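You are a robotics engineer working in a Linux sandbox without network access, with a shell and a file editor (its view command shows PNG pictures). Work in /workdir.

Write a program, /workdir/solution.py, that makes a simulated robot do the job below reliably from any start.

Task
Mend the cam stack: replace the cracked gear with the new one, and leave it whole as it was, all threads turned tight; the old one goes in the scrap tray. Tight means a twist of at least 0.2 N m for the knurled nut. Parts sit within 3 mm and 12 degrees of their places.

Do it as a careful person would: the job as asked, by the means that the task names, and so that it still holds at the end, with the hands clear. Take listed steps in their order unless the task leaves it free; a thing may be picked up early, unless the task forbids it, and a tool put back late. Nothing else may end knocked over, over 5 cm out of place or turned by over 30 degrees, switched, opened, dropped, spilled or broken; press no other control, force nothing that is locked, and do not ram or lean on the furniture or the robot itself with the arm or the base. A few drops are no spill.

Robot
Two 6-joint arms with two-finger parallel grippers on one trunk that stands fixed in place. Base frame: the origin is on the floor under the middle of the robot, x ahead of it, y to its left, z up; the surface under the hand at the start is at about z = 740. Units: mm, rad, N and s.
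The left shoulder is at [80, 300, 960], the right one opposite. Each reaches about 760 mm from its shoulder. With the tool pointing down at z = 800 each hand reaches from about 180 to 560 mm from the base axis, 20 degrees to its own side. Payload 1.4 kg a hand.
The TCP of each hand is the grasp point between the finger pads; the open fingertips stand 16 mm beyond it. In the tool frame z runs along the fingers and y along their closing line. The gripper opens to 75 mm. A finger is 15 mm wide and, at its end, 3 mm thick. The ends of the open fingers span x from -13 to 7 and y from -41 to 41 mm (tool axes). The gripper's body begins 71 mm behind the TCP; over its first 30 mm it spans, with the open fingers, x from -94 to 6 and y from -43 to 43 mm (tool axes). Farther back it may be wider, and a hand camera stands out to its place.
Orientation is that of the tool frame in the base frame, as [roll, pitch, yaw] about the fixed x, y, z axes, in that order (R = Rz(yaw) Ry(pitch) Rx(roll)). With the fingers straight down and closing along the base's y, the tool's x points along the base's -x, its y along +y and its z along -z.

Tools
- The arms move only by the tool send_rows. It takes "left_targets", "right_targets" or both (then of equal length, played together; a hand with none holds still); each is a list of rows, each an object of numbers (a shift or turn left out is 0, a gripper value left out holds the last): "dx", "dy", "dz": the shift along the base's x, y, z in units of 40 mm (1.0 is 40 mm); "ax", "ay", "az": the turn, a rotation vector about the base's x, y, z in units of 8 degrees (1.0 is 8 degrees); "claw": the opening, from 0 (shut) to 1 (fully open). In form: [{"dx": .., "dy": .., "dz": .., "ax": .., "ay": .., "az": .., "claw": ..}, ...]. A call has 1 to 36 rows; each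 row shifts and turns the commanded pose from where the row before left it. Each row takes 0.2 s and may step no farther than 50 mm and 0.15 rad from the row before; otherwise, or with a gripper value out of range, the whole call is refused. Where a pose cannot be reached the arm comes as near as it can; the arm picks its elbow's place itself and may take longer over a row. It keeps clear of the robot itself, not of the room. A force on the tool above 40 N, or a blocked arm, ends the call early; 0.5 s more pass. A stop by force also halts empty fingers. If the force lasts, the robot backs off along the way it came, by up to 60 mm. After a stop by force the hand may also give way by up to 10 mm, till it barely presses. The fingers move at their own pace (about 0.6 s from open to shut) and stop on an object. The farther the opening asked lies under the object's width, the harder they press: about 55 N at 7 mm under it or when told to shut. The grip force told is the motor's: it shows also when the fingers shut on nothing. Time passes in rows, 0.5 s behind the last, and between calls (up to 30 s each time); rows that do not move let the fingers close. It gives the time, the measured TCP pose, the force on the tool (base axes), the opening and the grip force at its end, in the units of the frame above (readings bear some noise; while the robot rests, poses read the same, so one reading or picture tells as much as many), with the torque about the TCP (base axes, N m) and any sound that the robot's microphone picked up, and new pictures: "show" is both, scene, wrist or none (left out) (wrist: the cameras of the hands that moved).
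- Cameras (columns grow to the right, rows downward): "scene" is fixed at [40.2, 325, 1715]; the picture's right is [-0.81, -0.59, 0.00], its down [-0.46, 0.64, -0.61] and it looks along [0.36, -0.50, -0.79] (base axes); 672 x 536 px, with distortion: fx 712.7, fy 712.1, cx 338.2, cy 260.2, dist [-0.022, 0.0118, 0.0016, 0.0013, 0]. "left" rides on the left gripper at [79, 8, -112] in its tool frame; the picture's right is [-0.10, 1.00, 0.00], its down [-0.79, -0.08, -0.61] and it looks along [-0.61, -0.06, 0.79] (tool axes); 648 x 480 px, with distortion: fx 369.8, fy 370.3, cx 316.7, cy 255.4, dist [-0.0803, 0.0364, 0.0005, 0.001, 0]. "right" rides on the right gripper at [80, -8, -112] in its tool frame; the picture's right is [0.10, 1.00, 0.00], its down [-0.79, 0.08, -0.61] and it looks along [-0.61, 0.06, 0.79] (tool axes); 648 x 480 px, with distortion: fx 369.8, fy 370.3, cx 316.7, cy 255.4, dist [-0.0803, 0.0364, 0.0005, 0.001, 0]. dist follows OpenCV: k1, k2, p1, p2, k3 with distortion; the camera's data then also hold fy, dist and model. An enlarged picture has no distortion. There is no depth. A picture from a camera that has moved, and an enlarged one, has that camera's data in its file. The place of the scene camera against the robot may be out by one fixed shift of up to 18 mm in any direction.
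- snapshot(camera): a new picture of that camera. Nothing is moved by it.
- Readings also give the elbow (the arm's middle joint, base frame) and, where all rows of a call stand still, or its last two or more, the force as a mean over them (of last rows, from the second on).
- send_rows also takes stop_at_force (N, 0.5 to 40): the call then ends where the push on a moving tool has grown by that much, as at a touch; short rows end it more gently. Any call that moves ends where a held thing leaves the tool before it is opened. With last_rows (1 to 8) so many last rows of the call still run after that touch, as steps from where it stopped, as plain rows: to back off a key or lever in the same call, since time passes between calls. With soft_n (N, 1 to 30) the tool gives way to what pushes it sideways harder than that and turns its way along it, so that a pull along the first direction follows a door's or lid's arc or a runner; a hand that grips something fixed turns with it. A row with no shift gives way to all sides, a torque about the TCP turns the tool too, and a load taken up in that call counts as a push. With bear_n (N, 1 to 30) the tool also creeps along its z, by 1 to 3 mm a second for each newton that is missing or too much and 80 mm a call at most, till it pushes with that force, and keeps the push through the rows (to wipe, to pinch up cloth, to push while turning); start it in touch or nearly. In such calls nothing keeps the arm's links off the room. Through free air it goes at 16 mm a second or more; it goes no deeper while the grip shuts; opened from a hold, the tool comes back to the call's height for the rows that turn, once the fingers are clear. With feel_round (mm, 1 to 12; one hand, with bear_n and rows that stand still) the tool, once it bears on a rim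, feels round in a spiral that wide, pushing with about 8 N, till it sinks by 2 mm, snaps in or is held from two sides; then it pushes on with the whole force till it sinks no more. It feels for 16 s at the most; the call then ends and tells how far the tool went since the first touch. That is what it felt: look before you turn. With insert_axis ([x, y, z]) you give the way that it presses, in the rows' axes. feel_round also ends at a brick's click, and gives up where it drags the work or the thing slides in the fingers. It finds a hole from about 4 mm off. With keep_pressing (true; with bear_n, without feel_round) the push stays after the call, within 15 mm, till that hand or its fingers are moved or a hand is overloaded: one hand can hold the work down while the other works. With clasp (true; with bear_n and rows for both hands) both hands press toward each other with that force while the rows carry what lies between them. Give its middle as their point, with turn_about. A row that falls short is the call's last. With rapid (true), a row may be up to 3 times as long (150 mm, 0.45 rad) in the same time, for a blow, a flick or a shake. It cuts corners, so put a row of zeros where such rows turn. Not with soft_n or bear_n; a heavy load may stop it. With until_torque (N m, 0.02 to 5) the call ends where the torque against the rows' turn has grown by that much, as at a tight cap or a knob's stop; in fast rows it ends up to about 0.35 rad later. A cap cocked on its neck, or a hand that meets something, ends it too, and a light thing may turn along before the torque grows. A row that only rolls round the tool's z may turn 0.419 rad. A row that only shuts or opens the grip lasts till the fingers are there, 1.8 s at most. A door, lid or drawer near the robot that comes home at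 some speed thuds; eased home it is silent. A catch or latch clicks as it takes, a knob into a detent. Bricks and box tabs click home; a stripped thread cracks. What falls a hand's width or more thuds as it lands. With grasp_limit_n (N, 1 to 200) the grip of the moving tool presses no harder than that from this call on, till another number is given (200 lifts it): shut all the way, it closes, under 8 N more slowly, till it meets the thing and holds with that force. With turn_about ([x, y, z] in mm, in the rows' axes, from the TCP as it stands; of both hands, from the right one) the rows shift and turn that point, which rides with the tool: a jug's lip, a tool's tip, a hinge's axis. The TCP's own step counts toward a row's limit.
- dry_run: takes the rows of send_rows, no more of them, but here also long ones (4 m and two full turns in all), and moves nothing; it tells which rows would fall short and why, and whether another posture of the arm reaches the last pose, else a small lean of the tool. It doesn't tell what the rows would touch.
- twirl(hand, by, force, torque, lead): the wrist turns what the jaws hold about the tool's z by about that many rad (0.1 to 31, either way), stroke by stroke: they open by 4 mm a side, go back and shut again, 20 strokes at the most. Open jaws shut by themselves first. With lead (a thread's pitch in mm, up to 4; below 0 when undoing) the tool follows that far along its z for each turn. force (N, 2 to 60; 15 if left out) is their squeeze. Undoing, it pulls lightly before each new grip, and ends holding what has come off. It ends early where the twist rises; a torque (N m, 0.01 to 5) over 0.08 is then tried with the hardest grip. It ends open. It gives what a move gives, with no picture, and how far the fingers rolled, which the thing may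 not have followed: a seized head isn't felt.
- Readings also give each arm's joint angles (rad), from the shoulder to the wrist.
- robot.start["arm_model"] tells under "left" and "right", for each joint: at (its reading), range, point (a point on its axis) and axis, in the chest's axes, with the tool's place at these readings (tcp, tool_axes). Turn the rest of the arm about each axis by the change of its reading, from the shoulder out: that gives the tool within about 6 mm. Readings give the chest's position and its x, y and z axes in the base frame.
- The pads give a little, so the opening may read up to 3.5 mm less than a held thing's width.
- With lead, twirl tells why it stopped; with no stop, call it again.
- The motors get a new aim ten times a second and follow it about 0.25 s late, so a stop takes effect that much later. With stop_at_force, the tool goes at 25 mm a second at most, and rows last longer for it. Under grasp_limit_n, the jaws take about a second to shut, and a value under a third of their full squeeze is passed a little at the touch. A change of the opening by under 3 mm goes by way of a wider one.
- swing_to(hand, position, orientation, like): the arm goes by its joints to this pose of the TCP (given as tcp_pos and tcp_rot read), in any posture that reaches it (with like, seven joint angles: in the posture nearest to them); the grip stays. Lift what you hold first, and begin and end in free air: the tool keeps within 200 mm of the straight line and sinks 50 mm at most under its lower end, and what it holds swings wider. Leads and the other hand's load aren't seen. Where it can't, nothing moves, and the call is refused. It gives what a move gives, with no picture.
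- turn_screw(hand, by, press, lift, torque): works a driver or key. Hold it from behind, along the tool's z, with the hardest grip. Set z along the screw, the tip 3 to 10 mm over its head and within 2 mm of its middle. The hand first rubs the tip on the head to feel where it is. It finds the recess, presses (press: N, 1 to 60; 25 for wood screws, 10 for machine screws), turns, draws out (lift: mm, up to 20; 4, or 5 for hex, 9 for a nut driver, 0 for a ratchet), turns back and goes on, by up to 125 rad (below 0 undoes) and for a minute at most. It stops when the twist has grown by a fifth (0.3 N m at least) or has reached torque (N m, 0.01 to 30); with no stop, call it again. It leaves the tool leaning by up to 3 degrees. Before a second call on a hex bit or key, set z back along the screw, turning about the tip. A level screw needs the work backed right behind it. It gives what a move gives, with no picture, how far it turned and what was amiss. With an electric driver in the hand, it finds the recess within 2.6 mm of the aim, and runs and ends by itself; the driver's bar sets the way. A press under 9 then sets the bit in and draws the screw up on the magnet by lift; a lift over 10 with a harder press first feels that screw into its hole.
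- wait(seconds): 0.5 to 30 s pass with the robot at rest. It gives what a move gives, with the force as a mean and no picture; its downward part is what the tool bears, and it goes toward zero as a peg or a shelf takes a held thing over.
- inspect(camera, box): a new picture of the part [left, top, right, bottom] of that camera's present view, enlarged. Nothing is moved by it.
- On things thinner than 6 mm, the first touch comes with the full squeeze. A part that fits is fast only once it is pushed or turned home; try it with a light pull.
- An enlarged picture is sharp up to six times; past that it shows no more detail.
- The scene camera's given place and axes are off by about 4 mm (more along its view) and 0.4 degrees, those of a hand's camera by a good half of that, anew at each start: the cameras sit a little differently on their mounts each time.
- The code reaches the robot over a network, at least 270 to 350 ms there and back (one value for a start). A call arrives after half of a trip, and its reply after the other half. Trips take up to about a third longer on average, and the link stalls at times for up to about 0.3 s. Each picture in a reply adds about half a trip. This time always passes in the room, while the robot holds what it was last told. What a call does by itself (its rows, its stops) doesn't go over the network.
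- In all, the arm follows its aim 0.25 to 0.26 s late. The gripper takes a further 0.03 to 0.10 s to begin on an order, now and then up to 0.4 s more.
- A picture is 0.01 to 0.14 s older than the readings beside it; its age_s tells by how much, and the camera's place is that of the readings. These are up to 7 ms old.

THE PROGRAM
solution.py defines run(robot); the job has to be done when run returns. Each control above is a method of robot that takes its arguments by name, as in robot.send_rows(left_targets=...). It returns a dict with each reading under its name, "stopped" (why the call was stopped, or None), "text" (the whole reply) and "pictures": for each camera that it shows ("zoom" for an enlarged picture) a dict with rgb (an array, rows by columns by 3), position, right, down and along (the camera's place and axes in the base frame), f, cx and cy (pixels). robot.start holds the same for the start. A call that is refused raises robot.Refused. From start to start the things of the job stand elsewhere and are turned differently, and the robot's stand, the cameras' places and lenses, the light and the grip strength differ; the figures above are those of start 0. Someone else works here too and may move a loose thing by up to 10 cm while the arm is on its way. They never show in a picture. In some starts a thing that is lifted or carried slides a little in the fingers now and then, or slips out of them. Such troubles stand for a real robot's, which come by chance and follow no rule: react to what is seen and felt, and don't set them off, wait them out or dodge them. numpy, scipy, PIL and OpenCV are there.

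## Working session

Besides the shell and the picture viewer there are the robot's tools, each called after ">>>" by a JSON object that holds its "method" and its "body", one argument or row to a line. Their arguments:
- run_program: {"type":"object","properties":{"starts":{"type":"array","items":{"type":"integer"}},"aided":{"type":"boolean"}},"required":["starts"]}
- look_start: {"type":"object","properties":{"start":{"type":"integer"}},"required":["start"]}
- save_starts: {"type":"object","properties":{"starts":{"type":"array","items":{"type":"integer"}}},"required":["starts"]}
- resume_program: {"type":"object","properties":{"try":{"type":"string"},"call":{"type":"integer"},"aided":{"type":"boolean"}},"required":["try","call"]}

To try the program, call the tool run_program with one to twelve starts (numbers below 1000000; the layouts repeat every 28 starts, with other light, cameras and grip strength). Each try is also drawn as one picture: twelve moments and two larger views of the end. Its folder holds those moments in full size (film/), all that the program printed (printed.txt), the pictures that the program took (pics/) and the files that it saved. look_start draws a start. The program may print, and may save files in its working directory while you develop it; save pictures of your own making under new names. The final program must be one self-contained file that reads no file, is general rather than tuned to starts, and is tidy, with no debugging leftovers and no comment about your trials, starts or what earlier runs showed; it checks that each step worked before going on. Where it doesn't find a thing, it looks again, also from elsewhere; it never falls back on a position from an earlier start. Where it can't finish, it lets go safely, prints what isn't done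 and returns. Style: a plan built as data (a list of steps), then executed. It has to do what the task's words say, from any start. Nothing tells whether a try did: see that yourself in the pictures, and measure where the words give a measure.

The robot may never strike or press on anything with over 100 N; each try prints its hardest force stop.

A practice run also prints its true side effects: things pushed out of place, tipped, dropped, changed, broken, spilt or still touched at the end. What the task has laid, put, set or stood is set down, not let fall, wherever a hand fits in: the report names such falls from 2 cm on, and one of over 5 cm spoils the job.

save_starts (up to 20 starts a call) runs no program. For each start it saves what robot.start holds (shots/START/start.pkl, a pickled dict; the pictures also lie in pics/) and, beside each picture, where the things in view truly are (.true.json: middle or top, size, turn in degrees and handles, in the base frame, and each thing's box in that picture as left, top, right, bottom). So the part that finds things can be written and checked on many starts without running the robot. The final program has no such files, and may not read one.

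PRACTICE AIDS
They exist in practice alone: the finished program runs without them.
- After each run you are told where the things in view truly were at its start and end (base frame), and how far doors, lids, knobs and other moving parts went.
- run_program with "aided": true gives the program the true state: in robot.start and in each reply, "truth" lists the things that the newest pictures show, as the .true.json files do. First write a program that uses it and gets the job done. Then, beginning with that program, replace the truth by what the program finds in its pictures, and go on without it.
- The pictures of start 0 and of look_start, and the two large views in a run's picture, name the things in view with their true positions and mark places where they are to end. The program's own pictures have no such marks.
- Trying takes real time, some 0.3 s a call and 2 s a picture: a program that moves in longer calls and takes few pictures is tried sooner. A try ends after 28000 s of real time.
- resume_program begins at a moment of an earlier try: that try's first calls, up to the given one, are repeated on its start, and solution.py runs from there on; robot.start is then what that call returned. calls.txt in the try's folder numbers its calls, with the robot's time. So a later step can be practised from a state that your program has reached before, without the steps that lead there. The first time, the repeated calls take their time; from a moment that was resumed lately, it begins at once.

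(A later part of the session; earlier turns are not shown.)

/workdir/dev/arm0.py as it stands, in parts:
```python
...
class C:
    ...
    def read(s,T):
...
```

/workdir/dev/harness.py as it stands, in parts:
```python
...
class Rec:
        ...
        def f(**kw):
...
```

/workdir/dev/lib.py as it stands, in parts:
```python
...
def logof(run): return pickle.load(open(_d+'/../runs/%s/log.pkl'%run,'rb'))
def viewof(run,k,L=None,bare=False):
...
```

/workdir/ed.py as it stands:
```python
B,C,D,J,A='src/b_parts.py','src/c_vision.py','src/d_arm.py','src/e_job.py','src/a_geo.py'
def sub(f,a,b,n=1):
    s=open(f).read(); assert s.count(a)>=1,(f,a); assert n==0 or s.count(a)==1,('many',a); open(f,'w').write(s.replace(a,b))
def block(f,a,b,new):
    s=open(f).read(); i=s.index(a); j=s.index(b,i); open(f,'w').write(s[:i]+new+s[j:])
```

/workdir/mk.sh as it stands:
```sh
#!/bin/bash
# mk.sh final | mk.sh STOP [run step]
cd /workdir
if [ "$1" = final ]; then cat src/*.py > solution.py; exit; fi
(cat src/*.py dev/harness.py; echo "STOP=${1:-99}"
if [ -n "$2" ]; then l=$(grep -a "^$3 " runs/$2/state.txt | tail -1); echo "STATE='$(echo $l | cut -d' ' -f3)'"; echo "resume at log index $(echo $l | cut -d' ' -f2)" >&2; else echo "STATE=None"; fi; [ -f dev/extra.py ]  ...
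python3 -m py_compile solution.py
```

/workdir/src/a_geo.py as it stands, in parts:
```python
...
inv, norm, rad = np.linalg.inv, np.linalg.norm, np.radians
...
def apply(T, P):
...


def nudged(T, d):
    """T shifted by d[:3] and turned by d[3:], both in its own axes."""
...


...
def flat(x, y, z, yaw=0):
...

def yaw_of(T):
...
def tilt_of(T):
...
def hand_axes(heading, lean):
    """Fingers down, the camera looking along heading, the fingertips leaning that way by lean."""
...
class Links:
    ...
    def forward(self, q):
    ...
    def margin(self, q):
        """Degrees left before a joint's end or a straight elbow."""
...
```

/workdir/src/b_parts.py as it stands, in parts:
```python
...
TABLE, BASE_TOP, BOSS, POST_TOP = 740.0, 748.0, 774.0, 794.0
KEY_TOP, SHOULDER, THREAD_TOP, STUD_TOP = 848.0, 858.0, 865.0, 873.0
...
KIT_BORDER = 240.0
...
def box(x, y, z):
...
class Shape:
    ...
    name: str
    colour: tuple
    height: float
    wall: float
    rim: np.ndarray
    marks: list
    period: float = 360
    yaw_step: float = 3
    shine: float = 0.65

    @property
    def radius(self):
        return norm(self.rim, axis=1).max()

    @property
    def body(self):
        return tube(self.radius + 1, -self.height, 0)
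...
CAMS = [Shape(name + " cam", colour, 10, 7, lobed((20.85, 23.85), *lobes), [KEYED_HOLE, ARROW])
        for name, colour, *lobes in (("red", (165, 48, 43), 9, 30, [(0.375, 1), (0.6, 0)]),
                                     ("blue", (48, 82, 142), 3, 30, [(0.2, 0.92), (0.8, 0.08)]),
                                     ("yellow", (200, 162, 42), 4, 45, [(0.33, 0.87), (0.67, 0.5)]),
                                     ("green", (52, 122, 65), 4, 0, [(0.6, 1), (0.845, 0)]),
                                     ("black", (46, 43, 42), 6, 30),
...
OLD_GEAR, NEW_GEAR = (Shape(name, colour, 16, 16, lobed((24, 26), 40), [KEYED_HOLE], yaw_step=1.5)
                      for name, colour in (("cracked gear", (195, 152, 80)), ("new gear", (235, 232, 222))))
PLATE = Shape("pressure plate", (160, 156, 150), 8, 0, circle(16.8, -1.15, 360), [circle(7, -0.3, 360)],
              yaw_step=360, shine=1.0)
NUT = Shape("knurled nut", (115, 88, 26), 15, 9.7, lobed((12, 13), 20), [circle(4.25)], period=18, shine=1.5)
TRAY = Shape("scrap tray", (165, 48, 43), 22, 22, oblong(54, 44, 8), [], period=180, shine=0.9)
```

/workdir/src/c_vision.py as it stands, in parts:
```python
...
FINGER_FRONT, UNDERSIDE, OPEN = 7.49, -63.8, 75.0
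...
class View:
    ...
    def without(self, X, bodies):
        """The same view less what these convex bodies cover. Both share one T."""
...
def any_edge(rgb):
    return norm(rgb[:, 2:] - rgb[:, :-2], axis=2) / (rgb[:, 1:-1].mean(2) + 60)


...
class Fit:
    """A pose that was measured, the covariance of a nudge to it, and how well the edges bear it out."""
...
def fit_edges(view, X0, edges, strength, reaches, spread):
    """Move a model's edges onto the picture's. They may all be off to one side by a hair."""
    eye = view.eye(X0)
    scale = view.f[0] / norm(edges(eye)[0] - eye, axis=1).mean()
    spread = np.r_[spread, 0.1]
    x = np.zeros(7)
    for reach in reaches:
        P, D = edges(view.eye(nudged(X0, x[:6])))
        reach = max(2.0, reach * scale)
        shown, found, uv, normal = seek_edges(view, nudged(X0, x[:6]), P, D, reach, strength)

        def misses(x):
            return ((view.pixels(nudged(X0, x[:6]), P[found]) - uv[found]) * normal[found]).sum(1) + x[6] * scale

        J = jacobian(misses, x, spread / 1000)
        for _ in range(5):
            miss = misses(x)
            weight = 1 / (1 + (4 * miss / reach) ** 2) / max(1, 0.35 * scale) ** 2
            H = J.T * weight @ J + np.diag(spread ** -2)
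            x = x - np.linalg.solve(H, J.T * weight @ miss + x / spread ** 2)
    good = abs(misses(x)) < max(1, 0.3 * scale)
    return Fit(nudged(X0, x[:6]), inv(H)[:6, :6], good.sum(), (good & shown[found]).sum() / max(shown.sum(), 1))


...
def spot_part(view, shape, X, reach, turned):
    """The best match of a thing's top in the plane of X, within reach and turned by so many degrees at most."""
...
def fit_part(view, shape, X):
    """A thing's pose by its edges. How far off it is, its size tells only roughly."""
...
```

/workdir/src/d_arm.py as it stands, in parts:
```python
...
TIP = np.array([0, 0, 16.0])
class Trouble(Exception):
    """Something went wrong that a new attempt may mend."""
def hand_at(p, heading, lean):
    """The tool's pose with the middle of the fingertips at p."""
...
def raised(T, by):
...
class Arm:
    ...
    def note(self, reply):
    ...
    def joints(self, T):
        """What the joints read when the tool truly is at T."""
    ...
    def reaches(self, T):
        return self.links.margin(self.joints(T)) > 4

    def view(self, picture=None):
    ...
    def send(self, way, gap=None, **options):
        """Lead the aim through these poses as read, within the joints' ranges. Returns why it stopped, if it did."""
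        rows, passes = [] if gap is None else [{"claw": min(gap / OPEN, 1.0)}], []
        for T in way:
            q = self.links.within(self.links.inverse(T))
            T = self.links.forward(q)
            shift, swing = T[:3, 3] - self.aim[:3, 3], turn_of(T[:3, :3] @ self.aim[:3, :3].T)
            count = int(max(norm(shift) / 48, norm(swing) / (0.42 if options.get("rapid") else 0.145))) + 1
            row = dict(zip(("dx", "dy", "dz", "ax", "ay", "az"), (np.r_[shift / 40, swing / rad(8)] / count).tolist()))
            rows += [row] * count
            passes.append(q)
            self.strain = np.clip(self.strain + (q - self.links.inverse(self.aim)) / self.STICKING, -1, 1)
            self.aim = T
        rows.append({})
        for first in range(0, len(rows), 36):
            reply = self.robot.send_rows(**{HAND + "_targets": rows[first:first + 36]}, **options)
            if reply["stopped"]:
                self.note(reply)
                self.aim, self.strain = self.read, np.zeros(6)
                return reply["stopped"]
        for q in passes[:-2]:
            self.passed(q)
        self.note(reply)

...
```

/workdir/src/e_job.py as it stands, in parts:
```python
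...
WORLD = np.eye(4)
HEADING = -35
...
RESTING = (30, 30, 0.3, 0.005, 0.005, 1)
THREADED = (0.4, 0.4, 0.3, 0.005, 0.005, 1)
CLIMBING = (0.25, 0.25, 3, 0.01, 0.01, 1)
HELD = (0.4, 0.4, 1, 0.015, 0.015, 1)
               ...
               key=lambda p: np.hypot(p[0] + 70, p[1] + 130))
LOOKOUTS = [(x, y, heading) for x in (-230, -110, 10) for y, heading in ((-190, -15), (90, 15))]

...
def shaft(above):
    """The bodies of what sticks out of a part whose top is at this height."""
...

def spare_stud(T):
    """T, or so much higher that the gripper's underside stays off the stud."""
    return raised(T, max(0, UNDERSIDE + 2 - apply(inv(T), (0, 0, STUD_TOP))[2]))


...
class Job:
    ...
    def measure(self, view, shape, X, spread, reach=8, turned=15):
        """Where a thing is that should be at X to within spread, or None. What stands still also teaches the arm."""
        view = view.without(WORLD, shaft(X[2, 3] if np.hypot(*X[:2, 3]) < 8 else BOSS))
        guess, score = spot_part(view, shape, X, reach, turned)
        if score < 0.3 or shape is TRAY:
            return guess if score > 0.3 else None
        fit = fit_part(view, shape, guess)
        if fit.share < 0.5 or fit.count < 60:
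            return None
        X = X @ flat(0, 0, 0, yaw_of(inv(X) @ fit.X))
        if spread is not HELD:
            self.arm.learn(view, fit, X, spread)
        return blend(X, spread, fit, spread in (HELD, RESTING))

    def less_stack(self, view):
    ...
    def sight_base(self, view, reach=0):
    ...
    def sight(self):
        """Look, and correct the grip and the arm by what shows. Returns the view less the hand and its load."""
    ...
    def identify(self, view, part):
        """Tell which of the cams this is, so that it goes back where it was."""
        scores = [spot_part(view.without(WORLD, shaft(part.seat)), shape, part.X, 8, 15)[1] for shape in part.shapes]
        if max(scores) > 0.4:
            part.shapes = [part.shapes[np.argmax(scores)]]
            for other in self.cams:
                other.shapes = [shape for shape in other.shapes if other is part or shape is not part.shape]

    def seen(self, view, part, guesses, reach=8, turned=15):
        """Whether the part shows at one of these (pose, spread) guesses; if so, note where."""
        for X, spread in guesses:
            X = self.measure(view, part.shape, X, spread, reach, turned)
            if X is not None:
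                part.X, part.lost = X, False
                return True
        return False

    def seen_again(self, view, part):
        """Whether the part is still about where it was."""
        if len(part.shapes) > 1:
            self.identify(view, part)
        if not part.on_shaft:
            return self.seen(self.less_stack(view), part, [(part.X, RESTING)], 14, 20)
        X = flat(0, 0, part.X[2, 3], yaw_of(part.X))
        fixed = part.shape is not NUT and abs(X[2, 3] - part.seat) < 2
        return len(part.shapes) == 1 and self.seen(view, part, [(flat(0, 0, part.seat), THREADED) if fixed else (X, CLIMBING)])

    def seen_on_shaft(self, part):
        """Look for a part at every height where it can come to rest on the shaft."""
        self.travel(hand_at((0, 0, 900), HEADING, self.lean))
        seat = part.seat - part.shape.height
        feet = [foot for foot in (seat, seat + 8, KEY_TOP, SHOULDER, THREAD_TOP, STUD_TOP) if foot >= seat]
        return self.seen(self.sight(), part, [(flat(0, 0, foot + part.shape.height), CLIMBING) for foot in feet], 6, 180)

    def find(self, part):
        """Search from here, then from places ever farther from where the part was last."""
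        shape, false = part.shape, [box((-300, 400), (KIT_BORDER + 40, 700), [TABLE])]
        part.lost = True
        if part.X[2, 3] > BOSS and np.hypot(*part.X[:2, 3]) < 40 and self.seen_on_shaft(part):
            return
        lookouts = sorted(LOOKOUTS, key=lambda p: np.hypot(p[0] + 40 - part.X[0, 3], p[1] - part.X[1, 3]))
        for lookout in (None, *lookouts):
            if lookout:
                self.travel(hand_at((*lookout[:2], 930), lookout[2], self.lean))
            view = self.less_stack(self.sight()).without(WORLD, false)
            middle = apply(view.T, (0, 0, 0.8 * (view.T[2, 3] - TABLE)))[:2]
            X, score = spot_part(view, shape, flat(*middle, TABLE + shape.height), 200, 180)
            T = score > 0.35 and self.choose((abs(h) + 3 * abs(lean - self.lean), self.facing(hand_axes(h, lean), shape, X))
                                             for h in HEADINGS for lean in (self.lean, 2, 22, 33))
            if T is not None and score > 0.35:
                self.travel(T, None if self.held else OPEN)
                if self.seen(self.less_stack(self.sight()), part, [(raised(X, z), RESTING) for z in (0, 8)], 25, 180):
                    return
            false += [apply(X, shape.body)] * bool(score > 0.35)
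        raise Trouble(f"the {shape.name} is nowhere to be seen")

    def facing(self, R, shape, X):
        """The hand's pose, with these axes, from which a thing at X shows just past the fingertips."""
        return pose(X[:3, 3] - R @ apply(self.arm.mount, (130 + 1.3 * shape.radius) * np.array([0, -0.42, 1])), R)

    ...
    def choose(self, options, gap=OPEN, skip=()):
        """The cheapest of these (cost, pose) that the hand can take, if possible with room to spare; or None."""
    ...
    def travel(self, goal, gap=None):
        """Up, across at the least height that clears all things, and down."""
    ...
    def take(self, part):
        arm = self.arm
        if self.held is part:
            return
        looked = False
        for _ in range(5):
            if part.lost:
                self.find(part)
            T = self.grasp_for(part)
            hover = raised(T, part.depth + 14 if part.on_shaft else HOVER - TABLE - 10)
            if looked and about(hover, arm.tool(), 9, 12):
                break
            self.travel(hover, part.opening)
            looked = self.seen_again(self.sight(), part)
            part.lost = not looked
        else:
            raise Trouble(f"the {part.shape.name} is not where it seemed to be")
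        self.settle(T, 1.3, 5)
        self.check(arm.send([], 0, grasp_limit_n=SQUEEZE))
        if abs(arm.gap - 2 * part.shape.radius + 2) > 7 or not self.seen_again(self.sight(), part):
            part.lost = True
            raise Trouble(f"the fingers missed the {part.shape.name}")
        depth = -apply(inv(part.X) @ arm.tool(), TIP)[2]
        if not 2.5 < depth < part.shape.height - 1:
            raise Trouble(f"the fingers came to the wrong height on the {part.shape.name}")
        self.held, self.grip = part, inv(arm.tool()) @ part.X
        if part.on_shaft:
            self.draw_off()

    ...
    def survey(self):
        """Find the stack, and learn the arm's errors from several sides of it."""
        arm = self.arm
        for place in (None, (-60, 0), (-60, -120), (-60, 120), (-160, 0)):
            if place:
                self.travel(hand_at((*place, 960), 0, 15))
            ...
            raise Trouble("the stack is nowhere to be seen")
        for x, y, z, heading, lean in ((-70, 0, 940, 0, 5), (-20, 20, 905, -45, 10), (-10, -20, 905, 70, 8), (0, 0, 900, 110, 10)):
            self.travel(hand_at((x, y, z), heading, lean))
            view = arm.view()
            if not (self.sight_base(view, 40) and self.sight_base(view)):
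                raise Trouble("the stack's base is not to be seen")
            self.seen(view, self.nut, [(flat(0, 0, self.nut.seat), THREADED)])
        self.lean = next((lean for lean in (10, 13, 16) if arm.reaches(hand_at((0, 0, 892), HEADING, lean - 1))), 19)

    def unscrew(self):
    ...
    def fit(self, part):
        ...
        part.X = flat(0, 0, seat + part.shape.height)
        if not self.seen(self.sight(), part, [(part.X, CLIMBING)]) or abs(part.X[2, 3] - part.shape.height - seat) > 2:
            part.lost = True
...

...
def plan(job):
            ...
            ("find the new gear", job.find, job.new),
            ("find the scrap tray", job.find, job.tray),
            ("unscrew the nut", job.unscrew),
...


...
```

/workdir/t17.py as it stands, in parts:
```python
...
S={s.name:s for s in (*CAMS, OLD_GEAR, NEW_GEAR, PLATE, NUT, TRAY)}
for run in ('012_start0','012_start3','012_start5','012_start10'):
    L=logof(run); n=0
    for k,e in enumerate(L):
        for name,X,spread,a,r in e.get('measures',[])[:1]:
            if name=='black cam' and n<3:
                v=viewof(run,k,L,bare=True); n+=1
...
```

View /workdir/tmp/a.png

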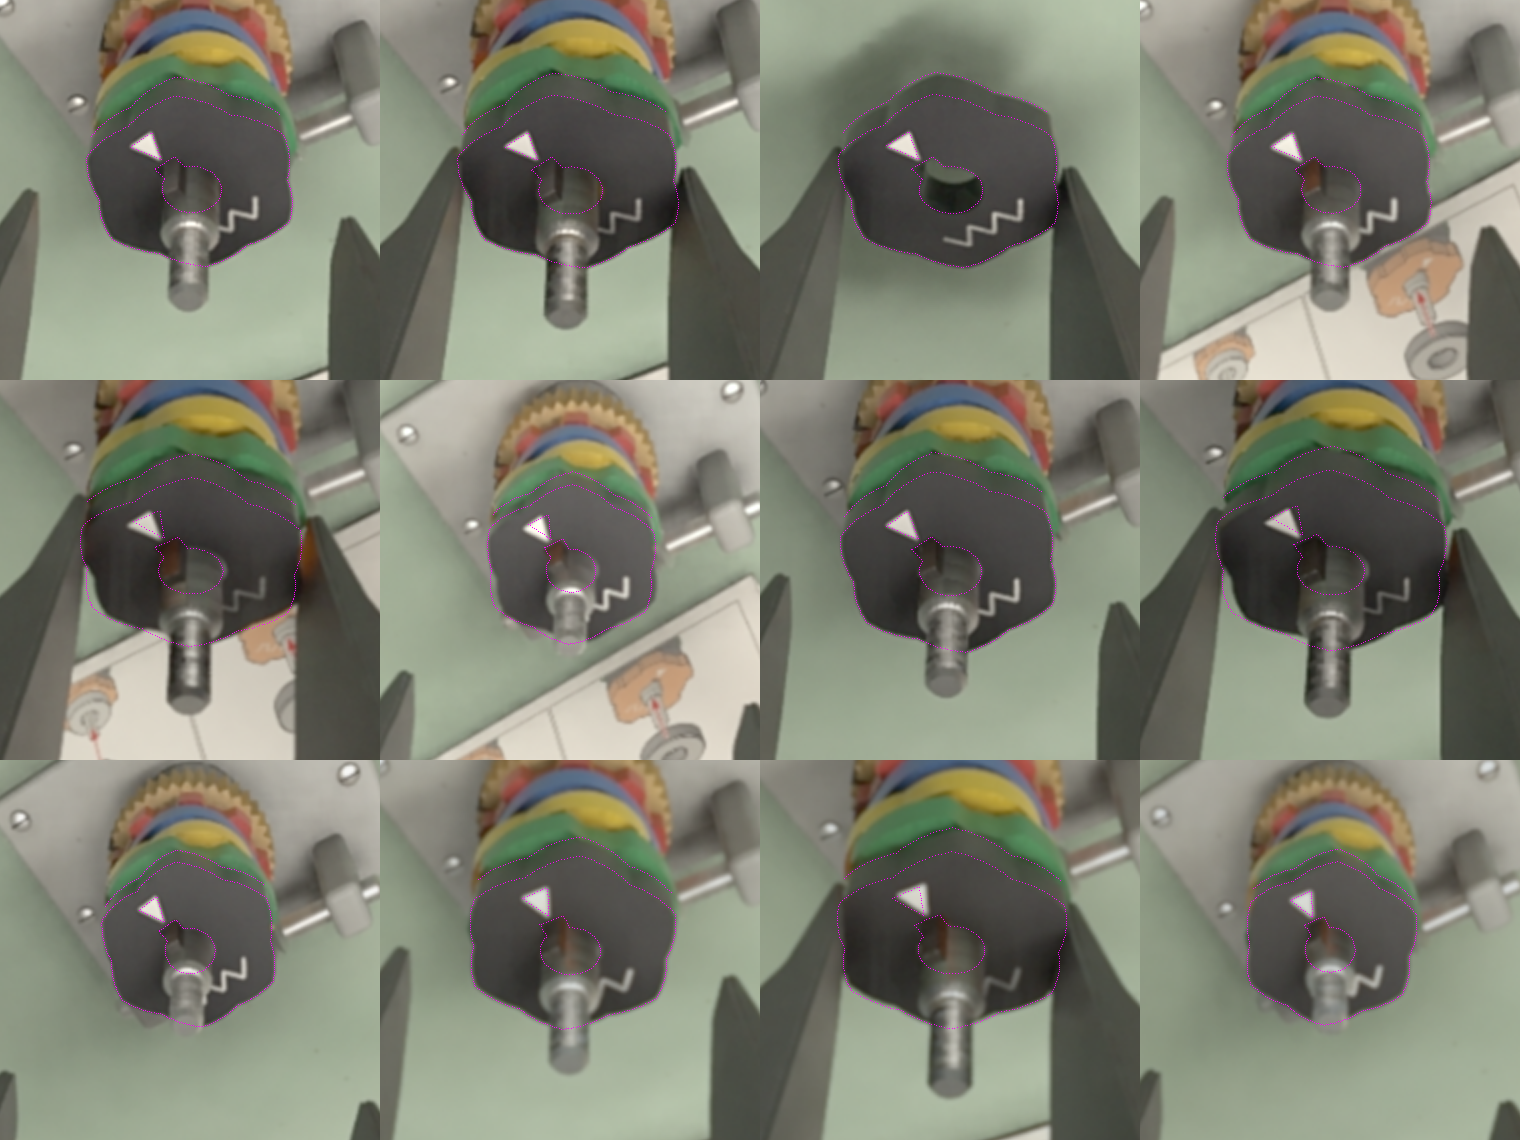

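```bash
cd /workdir && python3 - <<'E'
exec(open('/workdir/ed.py').read())
sub(C,"(rgb[:, 1:-1].mean(2) + 60)","(rgb[:, 1:-1].mean(2) + 30) / 1.25")
sub(C,"""    return Fit(nudged(X0, x[:6]), inv(H)[:6, :6], good.sum(), (good & shown[found]).sum() / max(shown.sum(), 1))""",
"""    looked_for = (shown & found).sum() + (shown & ~found).sum() / 2
    return Fit(nudged(X0, x[:6]), inv(H)[:6, :6], good.sum(), (good & shown[found]).sum() / max(looked_for, 1))""")
sub(B,"shine: float = 0.65","shine: float = 0.9")
sub(B,"period=180, shine=0.9)","period=180)")
E
cat > t18.py <<'E'
import sys; sys.path.insert(0,'dev')
from lib import *
from collections import defaultdict
S={s.name:s for s in (*CAMS, OLD_GEAR, NEW_GEAR, PLATE, NUT, TRAY)}
R=defaultdict(list)
def m(v,shape,X):
    v=v.without(WORLD, shaft(X[2, 3] if np.hypot(*X[:2, 3]) < 8 else BOSS))
    g,sc=spot_part(v,shape,X,8,15); f=fit_part(v,shape,g); return sc,f.share,f.count,f
for run in ('012_start0','012_start3','012_start5','012_start10'):
    L=logof(run); cnt=defaultdict(int)
    for k,e in enumerate(L):
        for name,X,spread,a,r in e.get('measures',[])[:1]:
            if name=='scrap tray' or (r is None and not (name=='black cam' and spread==THREADED)): continue
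            kind={HELD:'held',RESTING:'rest',THREADED:'thr',CLIMBING:'climb'}.get(tuple(spread))
            if kind=='thr' and e['gap']<52: kind='gripped'
            cnt[name,kind]+=1
            if cnt[name,kind]>3: continue
            v=viewof(run,k,L); X=X if r is None else r
            R[name,kind].append(m(v,S[name],X)[:3])
            if kind in('thr','rest'):
                R[name,'x +8'].append(m(v,S[name],raised(X,8))[:3])
                if S[name] in CAMS: R[name,'x other'].append(m(v,CAMS[(CAMS.index(S[name])+k%5+1)%6],X)[:3])
                if kind=='rest': R[name,'x away'].append(m(v,S[name],flat(0,25,0)@X)[:3])
for k in sorted(R):
    a=np.array(R[k]); print('%-16s %-8s n%2d spot %.2f-%.2f share %.2f-%.2f count %d-%d'%(*k,len(a),a[:,0].min(),a[:,0].max(),a[:,1].min(),a[:,1].max(),a[:,2].min(),a[:,2].max()))
E
time python3 t18.py
```

```text
black cam        climb    n 9 spot 0.68-0.79 share 0.73-0.87 count 173-261
black cam        gripped  n10 spot 0.40-0.50 share 0.54-0.68 count 97-144
black cam        held     n 2 spot 0.67-0.69 share 0.79-0.85 count 254-283
black cam        rest     n 2 spot 0.81-0.81 share 0.85-0.86 count 337-340
black cam        thr      n10 spot 0.68-0.77 share 0.65-0.76 count 167-213
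black cam        x +8     n12 spot 0.46-0.64 share 0.38-0.59 count 99-205
black cam        x away   n 2 spot 0.13-0.15 share 0.20-0.23 count 51-60
black cam        x other  n12 spot 0.00-0.10 share 0.33-0.43 count 84-148
blue cam         gripped  n 2 spot 0.46-0.48 share 0.88-0.92 count 211-219
blue cam         held     n 4 spot 0.46-0.54 share 0.85-0.89 count 281-304
blue cam         rest     n 1 spot 0.82-0.82 share 0.90-0.90 count 359-359
blue cam         thr      n 2 spot 0.71-0.78 share 0.86-0.89 count 248-261
blue cam         x +8     n 3 spot 0.54-0.67 share 0.51-0.83 count 140-260
blue cam         x away   n 1 spot 0.08-0.08 share 0.21-0.21 count 52-52
blue cam         x other  n 3 spot 0.05-0.19 share 0.27-0.35 count 52-96
green cam        gripped  n 2 spot 0.47-0.47 share 0.81-0.82 count 179-197
green cam        held     n 2 spot 0.63-0.64 share 0.90-0.90 count 309-317
green cam        rest     n 2 spot 0.79-0.80 share 0.85-0.88 count 345-369
green cam        thr      n 2 spot 0.72-0.79 share 0.78-0.84 count 230-266
green cam        x +8     n 4 spot 0.47-0.64 share 0.52-0.75 count 151-281
green cam        x away   n 2 spot 0.08-0.10 share 0.23-0.23 count 61-62
green cam        x other  n 4 spot 0.00-0.11 share 0.26-0.43 count 67-134
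knurled nut      climb    n12 spot 0.62-0.80 share 0.73-0.89 count 232-360
knurled nut      held     n 4 spot 0.63-0.72 share 0.86-0.90 count 251-291
knurled nut      rest     n 4 spot 0.84-0.86 share 0.85-0.92 count 328-384
knurled nut      thr      n12 spot 0.52-0.78 share 0.72-0.84 count 259-333
knurled nut      x +8     n16 spot 0.44-0.72 share 0.46-0.92 count 150-385
knurled nut      x away   n 4 spot 0.00-0.00 share 0.00-0.15 count 1-36
new gear         rest     n 4 spot 0.83-0.91 share 0.78-0.88 count 332-404
new gear         x +8     n 4 spot 0.50-0.65 share 0.79-0.88 count 334-403
new gear         x away   n 4 spot 0.06-0.11 share 0.08-0.10 count 22-26
orange cam       gripped  n 4 spot 0.57-0.62 share 0.83-0.93 count 224-288
orange cam       held     n 4 spot 0.55-0.63 share 0.84-0.91 count 295-343
orange cam       rest     n 4 spot 0.75-0.83 share 0.75-0.89 count 282-380
orange cam       thr      n 4 spot 0.75-0.80 share 0.87-0.94 count 287-336
orange cam       x +8     n 8 spot 0.48-0.66 share 0.69-0.93 count 243-367
orange cam       x away   n 4 spot 0.06-0.09 share 0.15-0.22 count 39-60
orange cam       x other  n 8 spot 0.00-0.20 share 0.21-0.61 count 51-227
pressure plate   gripped  n 8 spot 0.35-0.82 share 0.54-0.88 count 76-198
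pressure plate   held     n 4 spot 0.57-0.65 share 0.79-0.88 count 187-215
pressure plate   rest     n 4 spot 0.84-0.89 share 0.66-0.73 count 179-216
pressure plate   x +8     n 4 spot 0.72-0.75 share 0.73-0.78 count 213-234
pressure plate   x away   n 4 spot 0.07-0.11 share 0.08-0.12 count 15-23
red cam          gripped  n 1 spot 0.44-0.44 share 0.81-0.81 count 231-231
red cam          held     n 3 spot 0.50-0.53 share 0.85-0.86 count 338-340
red cam          thr      n 1 spot 0.63-0.63 share 0.83-0.83 count 277-277
red cam          x +8     n 1 spot 0.37-0.37 share 0.65-0.65 count 212-212
red cam          x other  n 1 spot 0.00-0.00 share 0.26-0.26 count 62-62
yellow cam       gripped  n 2 spot 0.44-0.46 share 0.90-0.90 count 222-226
yellow cam       held     n 2 spot 0.60-0.61 share 0.89-0.91 count 313-324
yellow cam       rest     n 2 spot 0.82-0.82 share 0.85-0.87 count 338-348
yellow cam       thr      n 2 spot 0.70-0.71 share 0.88-0.92 count 263-282
yellow cam       x +8     n 4 spot 0.54-0.72 share 0.63-0.93 count 189-341
yellow cam       x away   n 2 spot 0.09-0.10 share 0.17-0.24 count 42-61
yellow cam       x other  n 4 spot 0.00-0.08 share 0.17-0.49 count 41-132
real	0m16.517s
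user	0m16.294s
sys	0m0.249s
```

```bash
cd /workdir && grep -a -h "new gear rest" runs/01[02]_start*/out.txt | cut -c1-170; cat > t19.py <<'E'
import sys; sys.path.insert(0,'dev')
from lib import *
from collections import defaultdict
S={s.name:s for s in (*CAMS, OLD_GEAR, NEW_GEAR, PLATE, NUT, TRAY)}
for run in ('010_start0','010_start5','010_start10','012_start0','012_start3','012_start5','012_start10'):
    L=logof(run); cnt=defaultdict(int); out=[]
    for k,e in enumerate(L):
        for name,X,spread,a,r in e.get('measures',[])[:1]:
            if r is None or not ('cam' in name or 'gear' in name): continue
            kind={HELD:'held',RESTING:'rest',THREADED:'thr',CLIMBING:'climb'}.get(tuple(spread))
            cnt[name,kind]+=1
            if cnt[name,kind]>1: continue
            v=viewof(run,k,L); v=v.without(WORLD, shaft(r[2, 3] if np.hypot(*r[:2, 3]) < 8 else BOSS))
            g,sc=spot_part(v,S[name],r@flat(1,1,0,47),8,180)
            out.append('%s %s %.0f'%(name.split()[0],kind,yaw_of(inv(r)@g)))
    print(run,'; '.join(out))
E
time python3 t19.py
```

```text
     new gear rest spot 0.80 n 386 share 0.76 [-96.   58.6 756. ] [  -0.1   -0.  -132. ] d [-1.7  1.3 -0. ] TRUE off [-0.   0.6 -0. ] yaw 0 tilt 0
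     new gear rest spot 0.72 n 334 share 0.66 [-115.   128.6  756. ] [ -0.    0.  -47.3] d [-1.5  2.2  0. ] TRUE off [-0.   0.6  0. ] yaw -0 tilt 0
     new gear rest spot 0.62 n 389 share 0.77 [-147.   129.9  756. ] [  -0.1   -0.1 -146.5] d [-1.1  3.9 -0. ] TRUE off [ 1.   0.9 -0. ] yaw -1 tilt 0
     new gear rest spot 0.89 n 395 share 0.79 [-96.   58.7 756. ] [  -0.    -0.  -132.1] d [-2.2  1.1 -0. ] TRUE off [ 0.   0.7 -0. ] yaw -0 tilt 0
     new gear rest spot 0.84 n 350 share 0.69 [-115.5  129.1  756. ] [ -0.    0.  -47.1] d [-2.3  3.1  0. ] TRUE off [-0.5  1.1  0. ] yaw -0 tilt 0
     new gear rest spot 0.86 n 385 share 0.76 [-113.1    1.8  756. ] [  0.1   0.  120.2] d [-1.6  1.  -0. ] TRUE off [-0.1 -0.3 -0. ] yaw 0 tilt 0
     new gear rest spot 0.73 n 396 share 0.79 [-146.9  129.9  756. ] [  -0.1   -0.2 -146.6] d [-1.1  2.9 -0. ] TRUE off [ 1.   0.9 -0. ] yaw -1 tilt 0
010_start0 new rest 0
010_start5 new rest 1
010_start10 new rest 0
012_start0 new rest 0; orange thr 143; orange held -1; orange rest -1; black thr 119; black held -1; black rest -1; green thr -1; green held -1; green rest -1; yellow thr -1; yellow held -1; yellow rest -1; blue thr -1; blue held 2; blue rest -1; red thr -1; red held -1
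012_start3 new rest 1; orange thr -1; orange held -1; orange rest -1; black thr -1; black climb 2; black held 2; black rest -1; green thr -1; green held -1; green rest -1; yellow thr 2; yellow held -1; yellow rest -1; blue thr -1; blue held -1
012_start5 new rest 0; orange thr -1; orange held -1; orange rest -1; black thr -1; black climb -1
012_start10 new rest 1; orange thr 143; orange held -1; orange rest -1; black thr 179; black climb -1
real	0m31.956s
user	0m31.735s
sys	0m0.202s
```

```bash
cd /workdir && python3 - <<'E'
exec(open('/workdir/ed.py').read())
sub(D,"""        return self.links.margin(self.joints(T)) > 4
""","""        \"\"\"Within the joints' ranges and clear of the trunk, which needs more room the more the tool leans.\"\"\"
        q = self.joints(T)
        read = self.links.forward(q)
        nearest = np.interp(180 - tilt_of(read), (0, 10, 33), (228, 286, 332))
        return self.links.margin(q) > 4 and apply(read, TIP)[0] > nearest
""")
sub(D,"""            if reply["stopped"]:
                self.note(reply)
                self.aim, self.strain = self.read, np.zeros(6)
                return reply["stopped"]
""","""            stopped = reply["stopped"] or next((key for key in reply if "out of reach" in key), None)
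            if stopped:
                self.note(reply)
                self.aim, self.strain = self.read, np.zeros(6)
                return stopped
""")
sub(J,"for x in (-230, -110, 10)","for x in (-200, -100, 10)")
sub(J,"""        if score < 0.3 or shape is TRAY:
            return guess if score > 0.3 else None
        fit = fit_part(view, shape, guess)
        if fit.share < 0.5 or fit.count < 60:
""","""        if score < 0.27:
            return None
        if shape is TRAY:
            return guess
        fit = fit_part(view, shape, guess)
        if fit.share < 0.45 or fit.count < 55:
""")
block(J,"    def seen(self, view, part, guesses","    def seen_again",'''    def seen(self, view, part, guesses, spread, reach=8, turned=15):
        """Whether the part shows at the best of these poses; if so, note where."""
        X = guesses[0]
        if len(guesses) > 1:
            X = max(guesses, key=lambda X: spot_part(less_shaft(view, X), part.shape, X, reach, turned)[1])
        X = self.measure(view, part.shape, X, spread, reach, turned)
        if X is not None:
            part.X, part.lost = X, False
        return X is not None

''')
sub(J,"view = view.without(WORLD, shaft(X[2, 3] if np.hypot(*X[:2, 3]) < 8 else BOSS))","view = less_shaft(view, X)")
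sub(J,"def spare_stud(T):",'''def less_shaft(view, X):
    return view.without(WORLD, shaft(X[2, 3] if np.hypot(*X[:2, 3]) < 8 else BOSS))


def spare_stud(T):''')
sub(J,"view.without(WORLD, shaft(part.seat)), shape","less_shaft(view, part.X), shape")
block(J,"    def seen_again(self","    def facing",'''    def seen_again(self, view, part):
        """Whether the part is still about where it was."""
        if len(part.shapes) > 1:
            self.identify(view, part)
        if len(part.shapes) > 1:
            return False
        if not part.on_shaft:
            return self.seen(self.less_stack(view), part, [part.X], RESTING, 14, 20)
        if part.shape is not NUT and abs(part.X[2, 3] - part.seat) < 2:
            return self.seen(view, part, [flat(0, 0, part.seat)], THREADED)
        return self.seen(view, part, [flat(0, 0, part.X[2, 3], yaw_of(part.X))], CLIMBING)

    def seen_on_shaft(self, part):
        """Look for a part at every height where it can come to rest on the shaft."""
        self.travel(hand_at((0, 0, 900), HEADING, self.lean))
        view = self.sight()
        if len(part.shapes) > 1:
            self.identify(view, part)
        seat = min(part.seat - part.shape.height, THREAD_TOP)
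        feet = [foot for foot in (seat, seat + 8, KEY_TOP, SHOULDER, THREAD_TOP, STUD_TOP) if foot >= seat]
        guesses = [flat(0, 0, foot + part.shape.height, yaw_of(part.X) * (foot >= KEY_TOP)) for foot in feet]
        return self.seen(view, part, guesses, CLIMBING, 6, 18)

    def find(self, part):
        """Search from here, then from places ever farther from where the part was last."""
        shape, ruled_out = part.shape, [box((-300, 400), (KIT_BORDER + 40, 700), [TABLE])]
        part.lost = True
        if part.X[2, 3] > BOSS and np.hypot(*part.X[:2, 3]) < 40 and self.seen_on_shaft(part):
            return
        lookouts = sorted(LOOKOUTS, key=lambda p: np.hypot(p[0] + 40 - part.X[0, 3], p[1] - part.X[1, 3]))
        for lookout in (None, *lookouts):
            if lookout:
                self.travel(hand_at((*lookout[:2], 930), lookout[2], self.lean))
            view = self.less_stack(self.sight()).without(WORLD, ruled_out)
            middle = apply(view.T, (0, 0, 0.8 * (view.T[2, 3] - TABLE)))[:2]
            X, score = spot_part(view, shape, flat(*middle, TABLE + shape.height), 200, 180)
            if score > 0.35:
                if self.seen_close_up(part, X):
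                    return
                ruled_out.append(apply(X, shape.body))
        raise Trouble(f"the {shape.name} is nowhere to be seen")

    def seen_close_up(self, part, X):
        T = self.choose((abs(h) + 3 * abs(lean - self.lean), self.facing(hand_axes(h, lean), part.shape, X))
                        for h in HEADINGS for lean in (self.lean, 2, 22, 33))
        if T is None:
            return False
        self.travel(T, None if self.held else OPEN)
        return self.seen(self.less_stack(self.sight()), part, [X], RESTING, 25, 180)

''')
sub(J,"""        if abs(arm.gap - 2 * part.shape.radius + 2) > 7 or not self.seen_again(self.sight(), part):
            part.lost = True
            raise Trouble(f"the fingers missed the {part.shape.name}")
""","""        if abs(arm.gap - 2 * part.shape.radius + 2) > 7:
            part.lost = True
            raise Trouble(f"the fingers missed the {part.shape.name}")
        self.seen_again(self.sight(), part)
""")
sub(J,"""            view = arm.view()
            if not (self.sight_base(view, 40) and self.sight_base(view)):
                raise Trouble("the stack's base is not to be seen")
            self.seen(view, self.nut, [(flat(0, 0, self.nut.seat), THREADED)])
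""","""            view = arm.view()
            sightings += bool(self.sight_base(view, 40)) + bool(self.sight_base(view))
            self.seen(view, self.nut, [flat(0, 0, self.nut.seat)], THREADED)
        if sightings < 5:
            raise Trouble("the stack's base is not to be seen")
""")
sub(J,"        for x, y, z, heading, lean in ((-70","        sightings = 0\n        for x, y, z, heading, lean in ((-70")
sub(J,"[(part.X, CLIMBING)])","[part.X], CLIMBING)")
E
grep -n "self.seen(" src/e_job.py; sed -n 195,200p runs/012_start0/calls.txt | cut -c1-150; ./mk.sh 99 012_start0 11
```

```text
150:            return self.seen(self.less_stack(view), part, [part.X], RESTING, 14, 20)
152:            return self.seen(view, part, [flat(0, 0, part.seat)], THREADED)
153:        return self.seen(view, part, [flat(0, 0, part.X[2, 3], yaw_of(part.X))], CLIMBING)
164:        return self.seen(view, part, guesses, CLIMBING, 6, 18)
191:        return self.seen(self.less_stack(self.sight()), part, [X], RESTING, 25, 180)
464:            self.seen(view, self.nut, [flat(0, 0, self.nut.seat)], THREADED)
530:        if not self.seen(self.sight(), part, [part.X], CLIMBING) or abs(part.X[2, 3] - part.shape.height - seat) > 2:
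195 345.7 s send_rows
196 347.4 s send_rows
197 347.7 s snapshot
198 350.9 s send_rows
199 352.7 s send_rows
200 353.0 s snapshotresume at log index 197
```

>>> {"method": "resume_program", "body": {
  "try": "012_start0",
  "call": 197,
  "aided": true
}}

```text
start 0: the program ran to its end; ended at 1347 s after 487 calls; force stops 0; side effects: none; picture: runs/014_start0/film.png
truly, at the start (base frame, mm): new gear middle [368.0, -72.0, 748.0], turned 138.0 degrees; pattern cam middle [464.0, -130.0, 795.0], turned -90.0 degrees; pattern cam middle [464.0, -131.0, 805.0], turned -90.0 degrees; pattern cam middle [464.0, -130.0, 815.0], turned -90.0 degrees; pattern cam middle [464.0, -130.0, 825.0], turned -90.0 degrees; pattern cam middle [464.0, -130.0, 835.0], turned -90.0 degrees; pattern cam middle [464.0, -131.0, 845.0], turned -90.0 degrees; pressure plate middle [464.0, -130.0, 854.0], turned -90.0 degrees; knurled nut middle [464.0, -130.0, 865.0], turned -90.0 degrees; cracked gear middle [464.0, -130.0, 782.0], turned -90.0 degrees; scrap top [488.0, 38.0, 744.0], turned -65.0 degrees; top end bell middle [449.0, 250.0, 764.0], turned -90.0 degrees; thick washer middle [419.0, 143.0, 744.0], turned -90.0 degrees; thick washer middle [474.0, 143.0, 744.0], turned -90.0 degrees; thumb nut middle [549.0, 310.0, 747.0], turned -90.0 degrees; thumb nut middle [549.0, 250.0, 747.0], turned -90.0 degrees
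truly, at the end (base frame, mm): new gear middle [464.0, -130.0, 782.0], turned -90.0 degrees; pattern cam middle [464.0, -131.0, 795.0], turned -90.0 degrees; pattern cam middle [465.0, -132.0, 805.0], turned -91.0 degrees; pattern cam middle [464.0, -130.0, 815.0], turned -90.0 degrees; pattern cam middle [465.0, -130.0, 825.0], turned -96.0 degrees; pattern cam middle [465.0, -130.0, 835.0], turned -97.0 degrees; pattern cam middle [464.0, -131.0, 845.0], turned -103.0 degrees; pressure plate middle [464.0, -130.0, 854.0], turned -144.0 degrees; knurled nut middle [464.0, -130.0, 864.0], turned 101.0 degrees; cracked gear middle [490.0, 37.0, 752.0], turned -89.0 degrees; scrap top [488.0, 38.0, 744.0], turned -65.0 degrees; top end bell middle [449.0, 250.0, 764.0], turned -90.0 degrees; thick washer middle [419.0, 143.0, 744.0], turned -90.0 degrees; scrap tray middle [488.0, 38.0, 751.0], turned -65.0 degrees; thick washer middle [474.0, 143.0, 744.0], turned -90.0 degrees; thumb nut middle [549.0, 310.0, 747.0], turned -90.0 degrees
END t 1346 wall 2491
```

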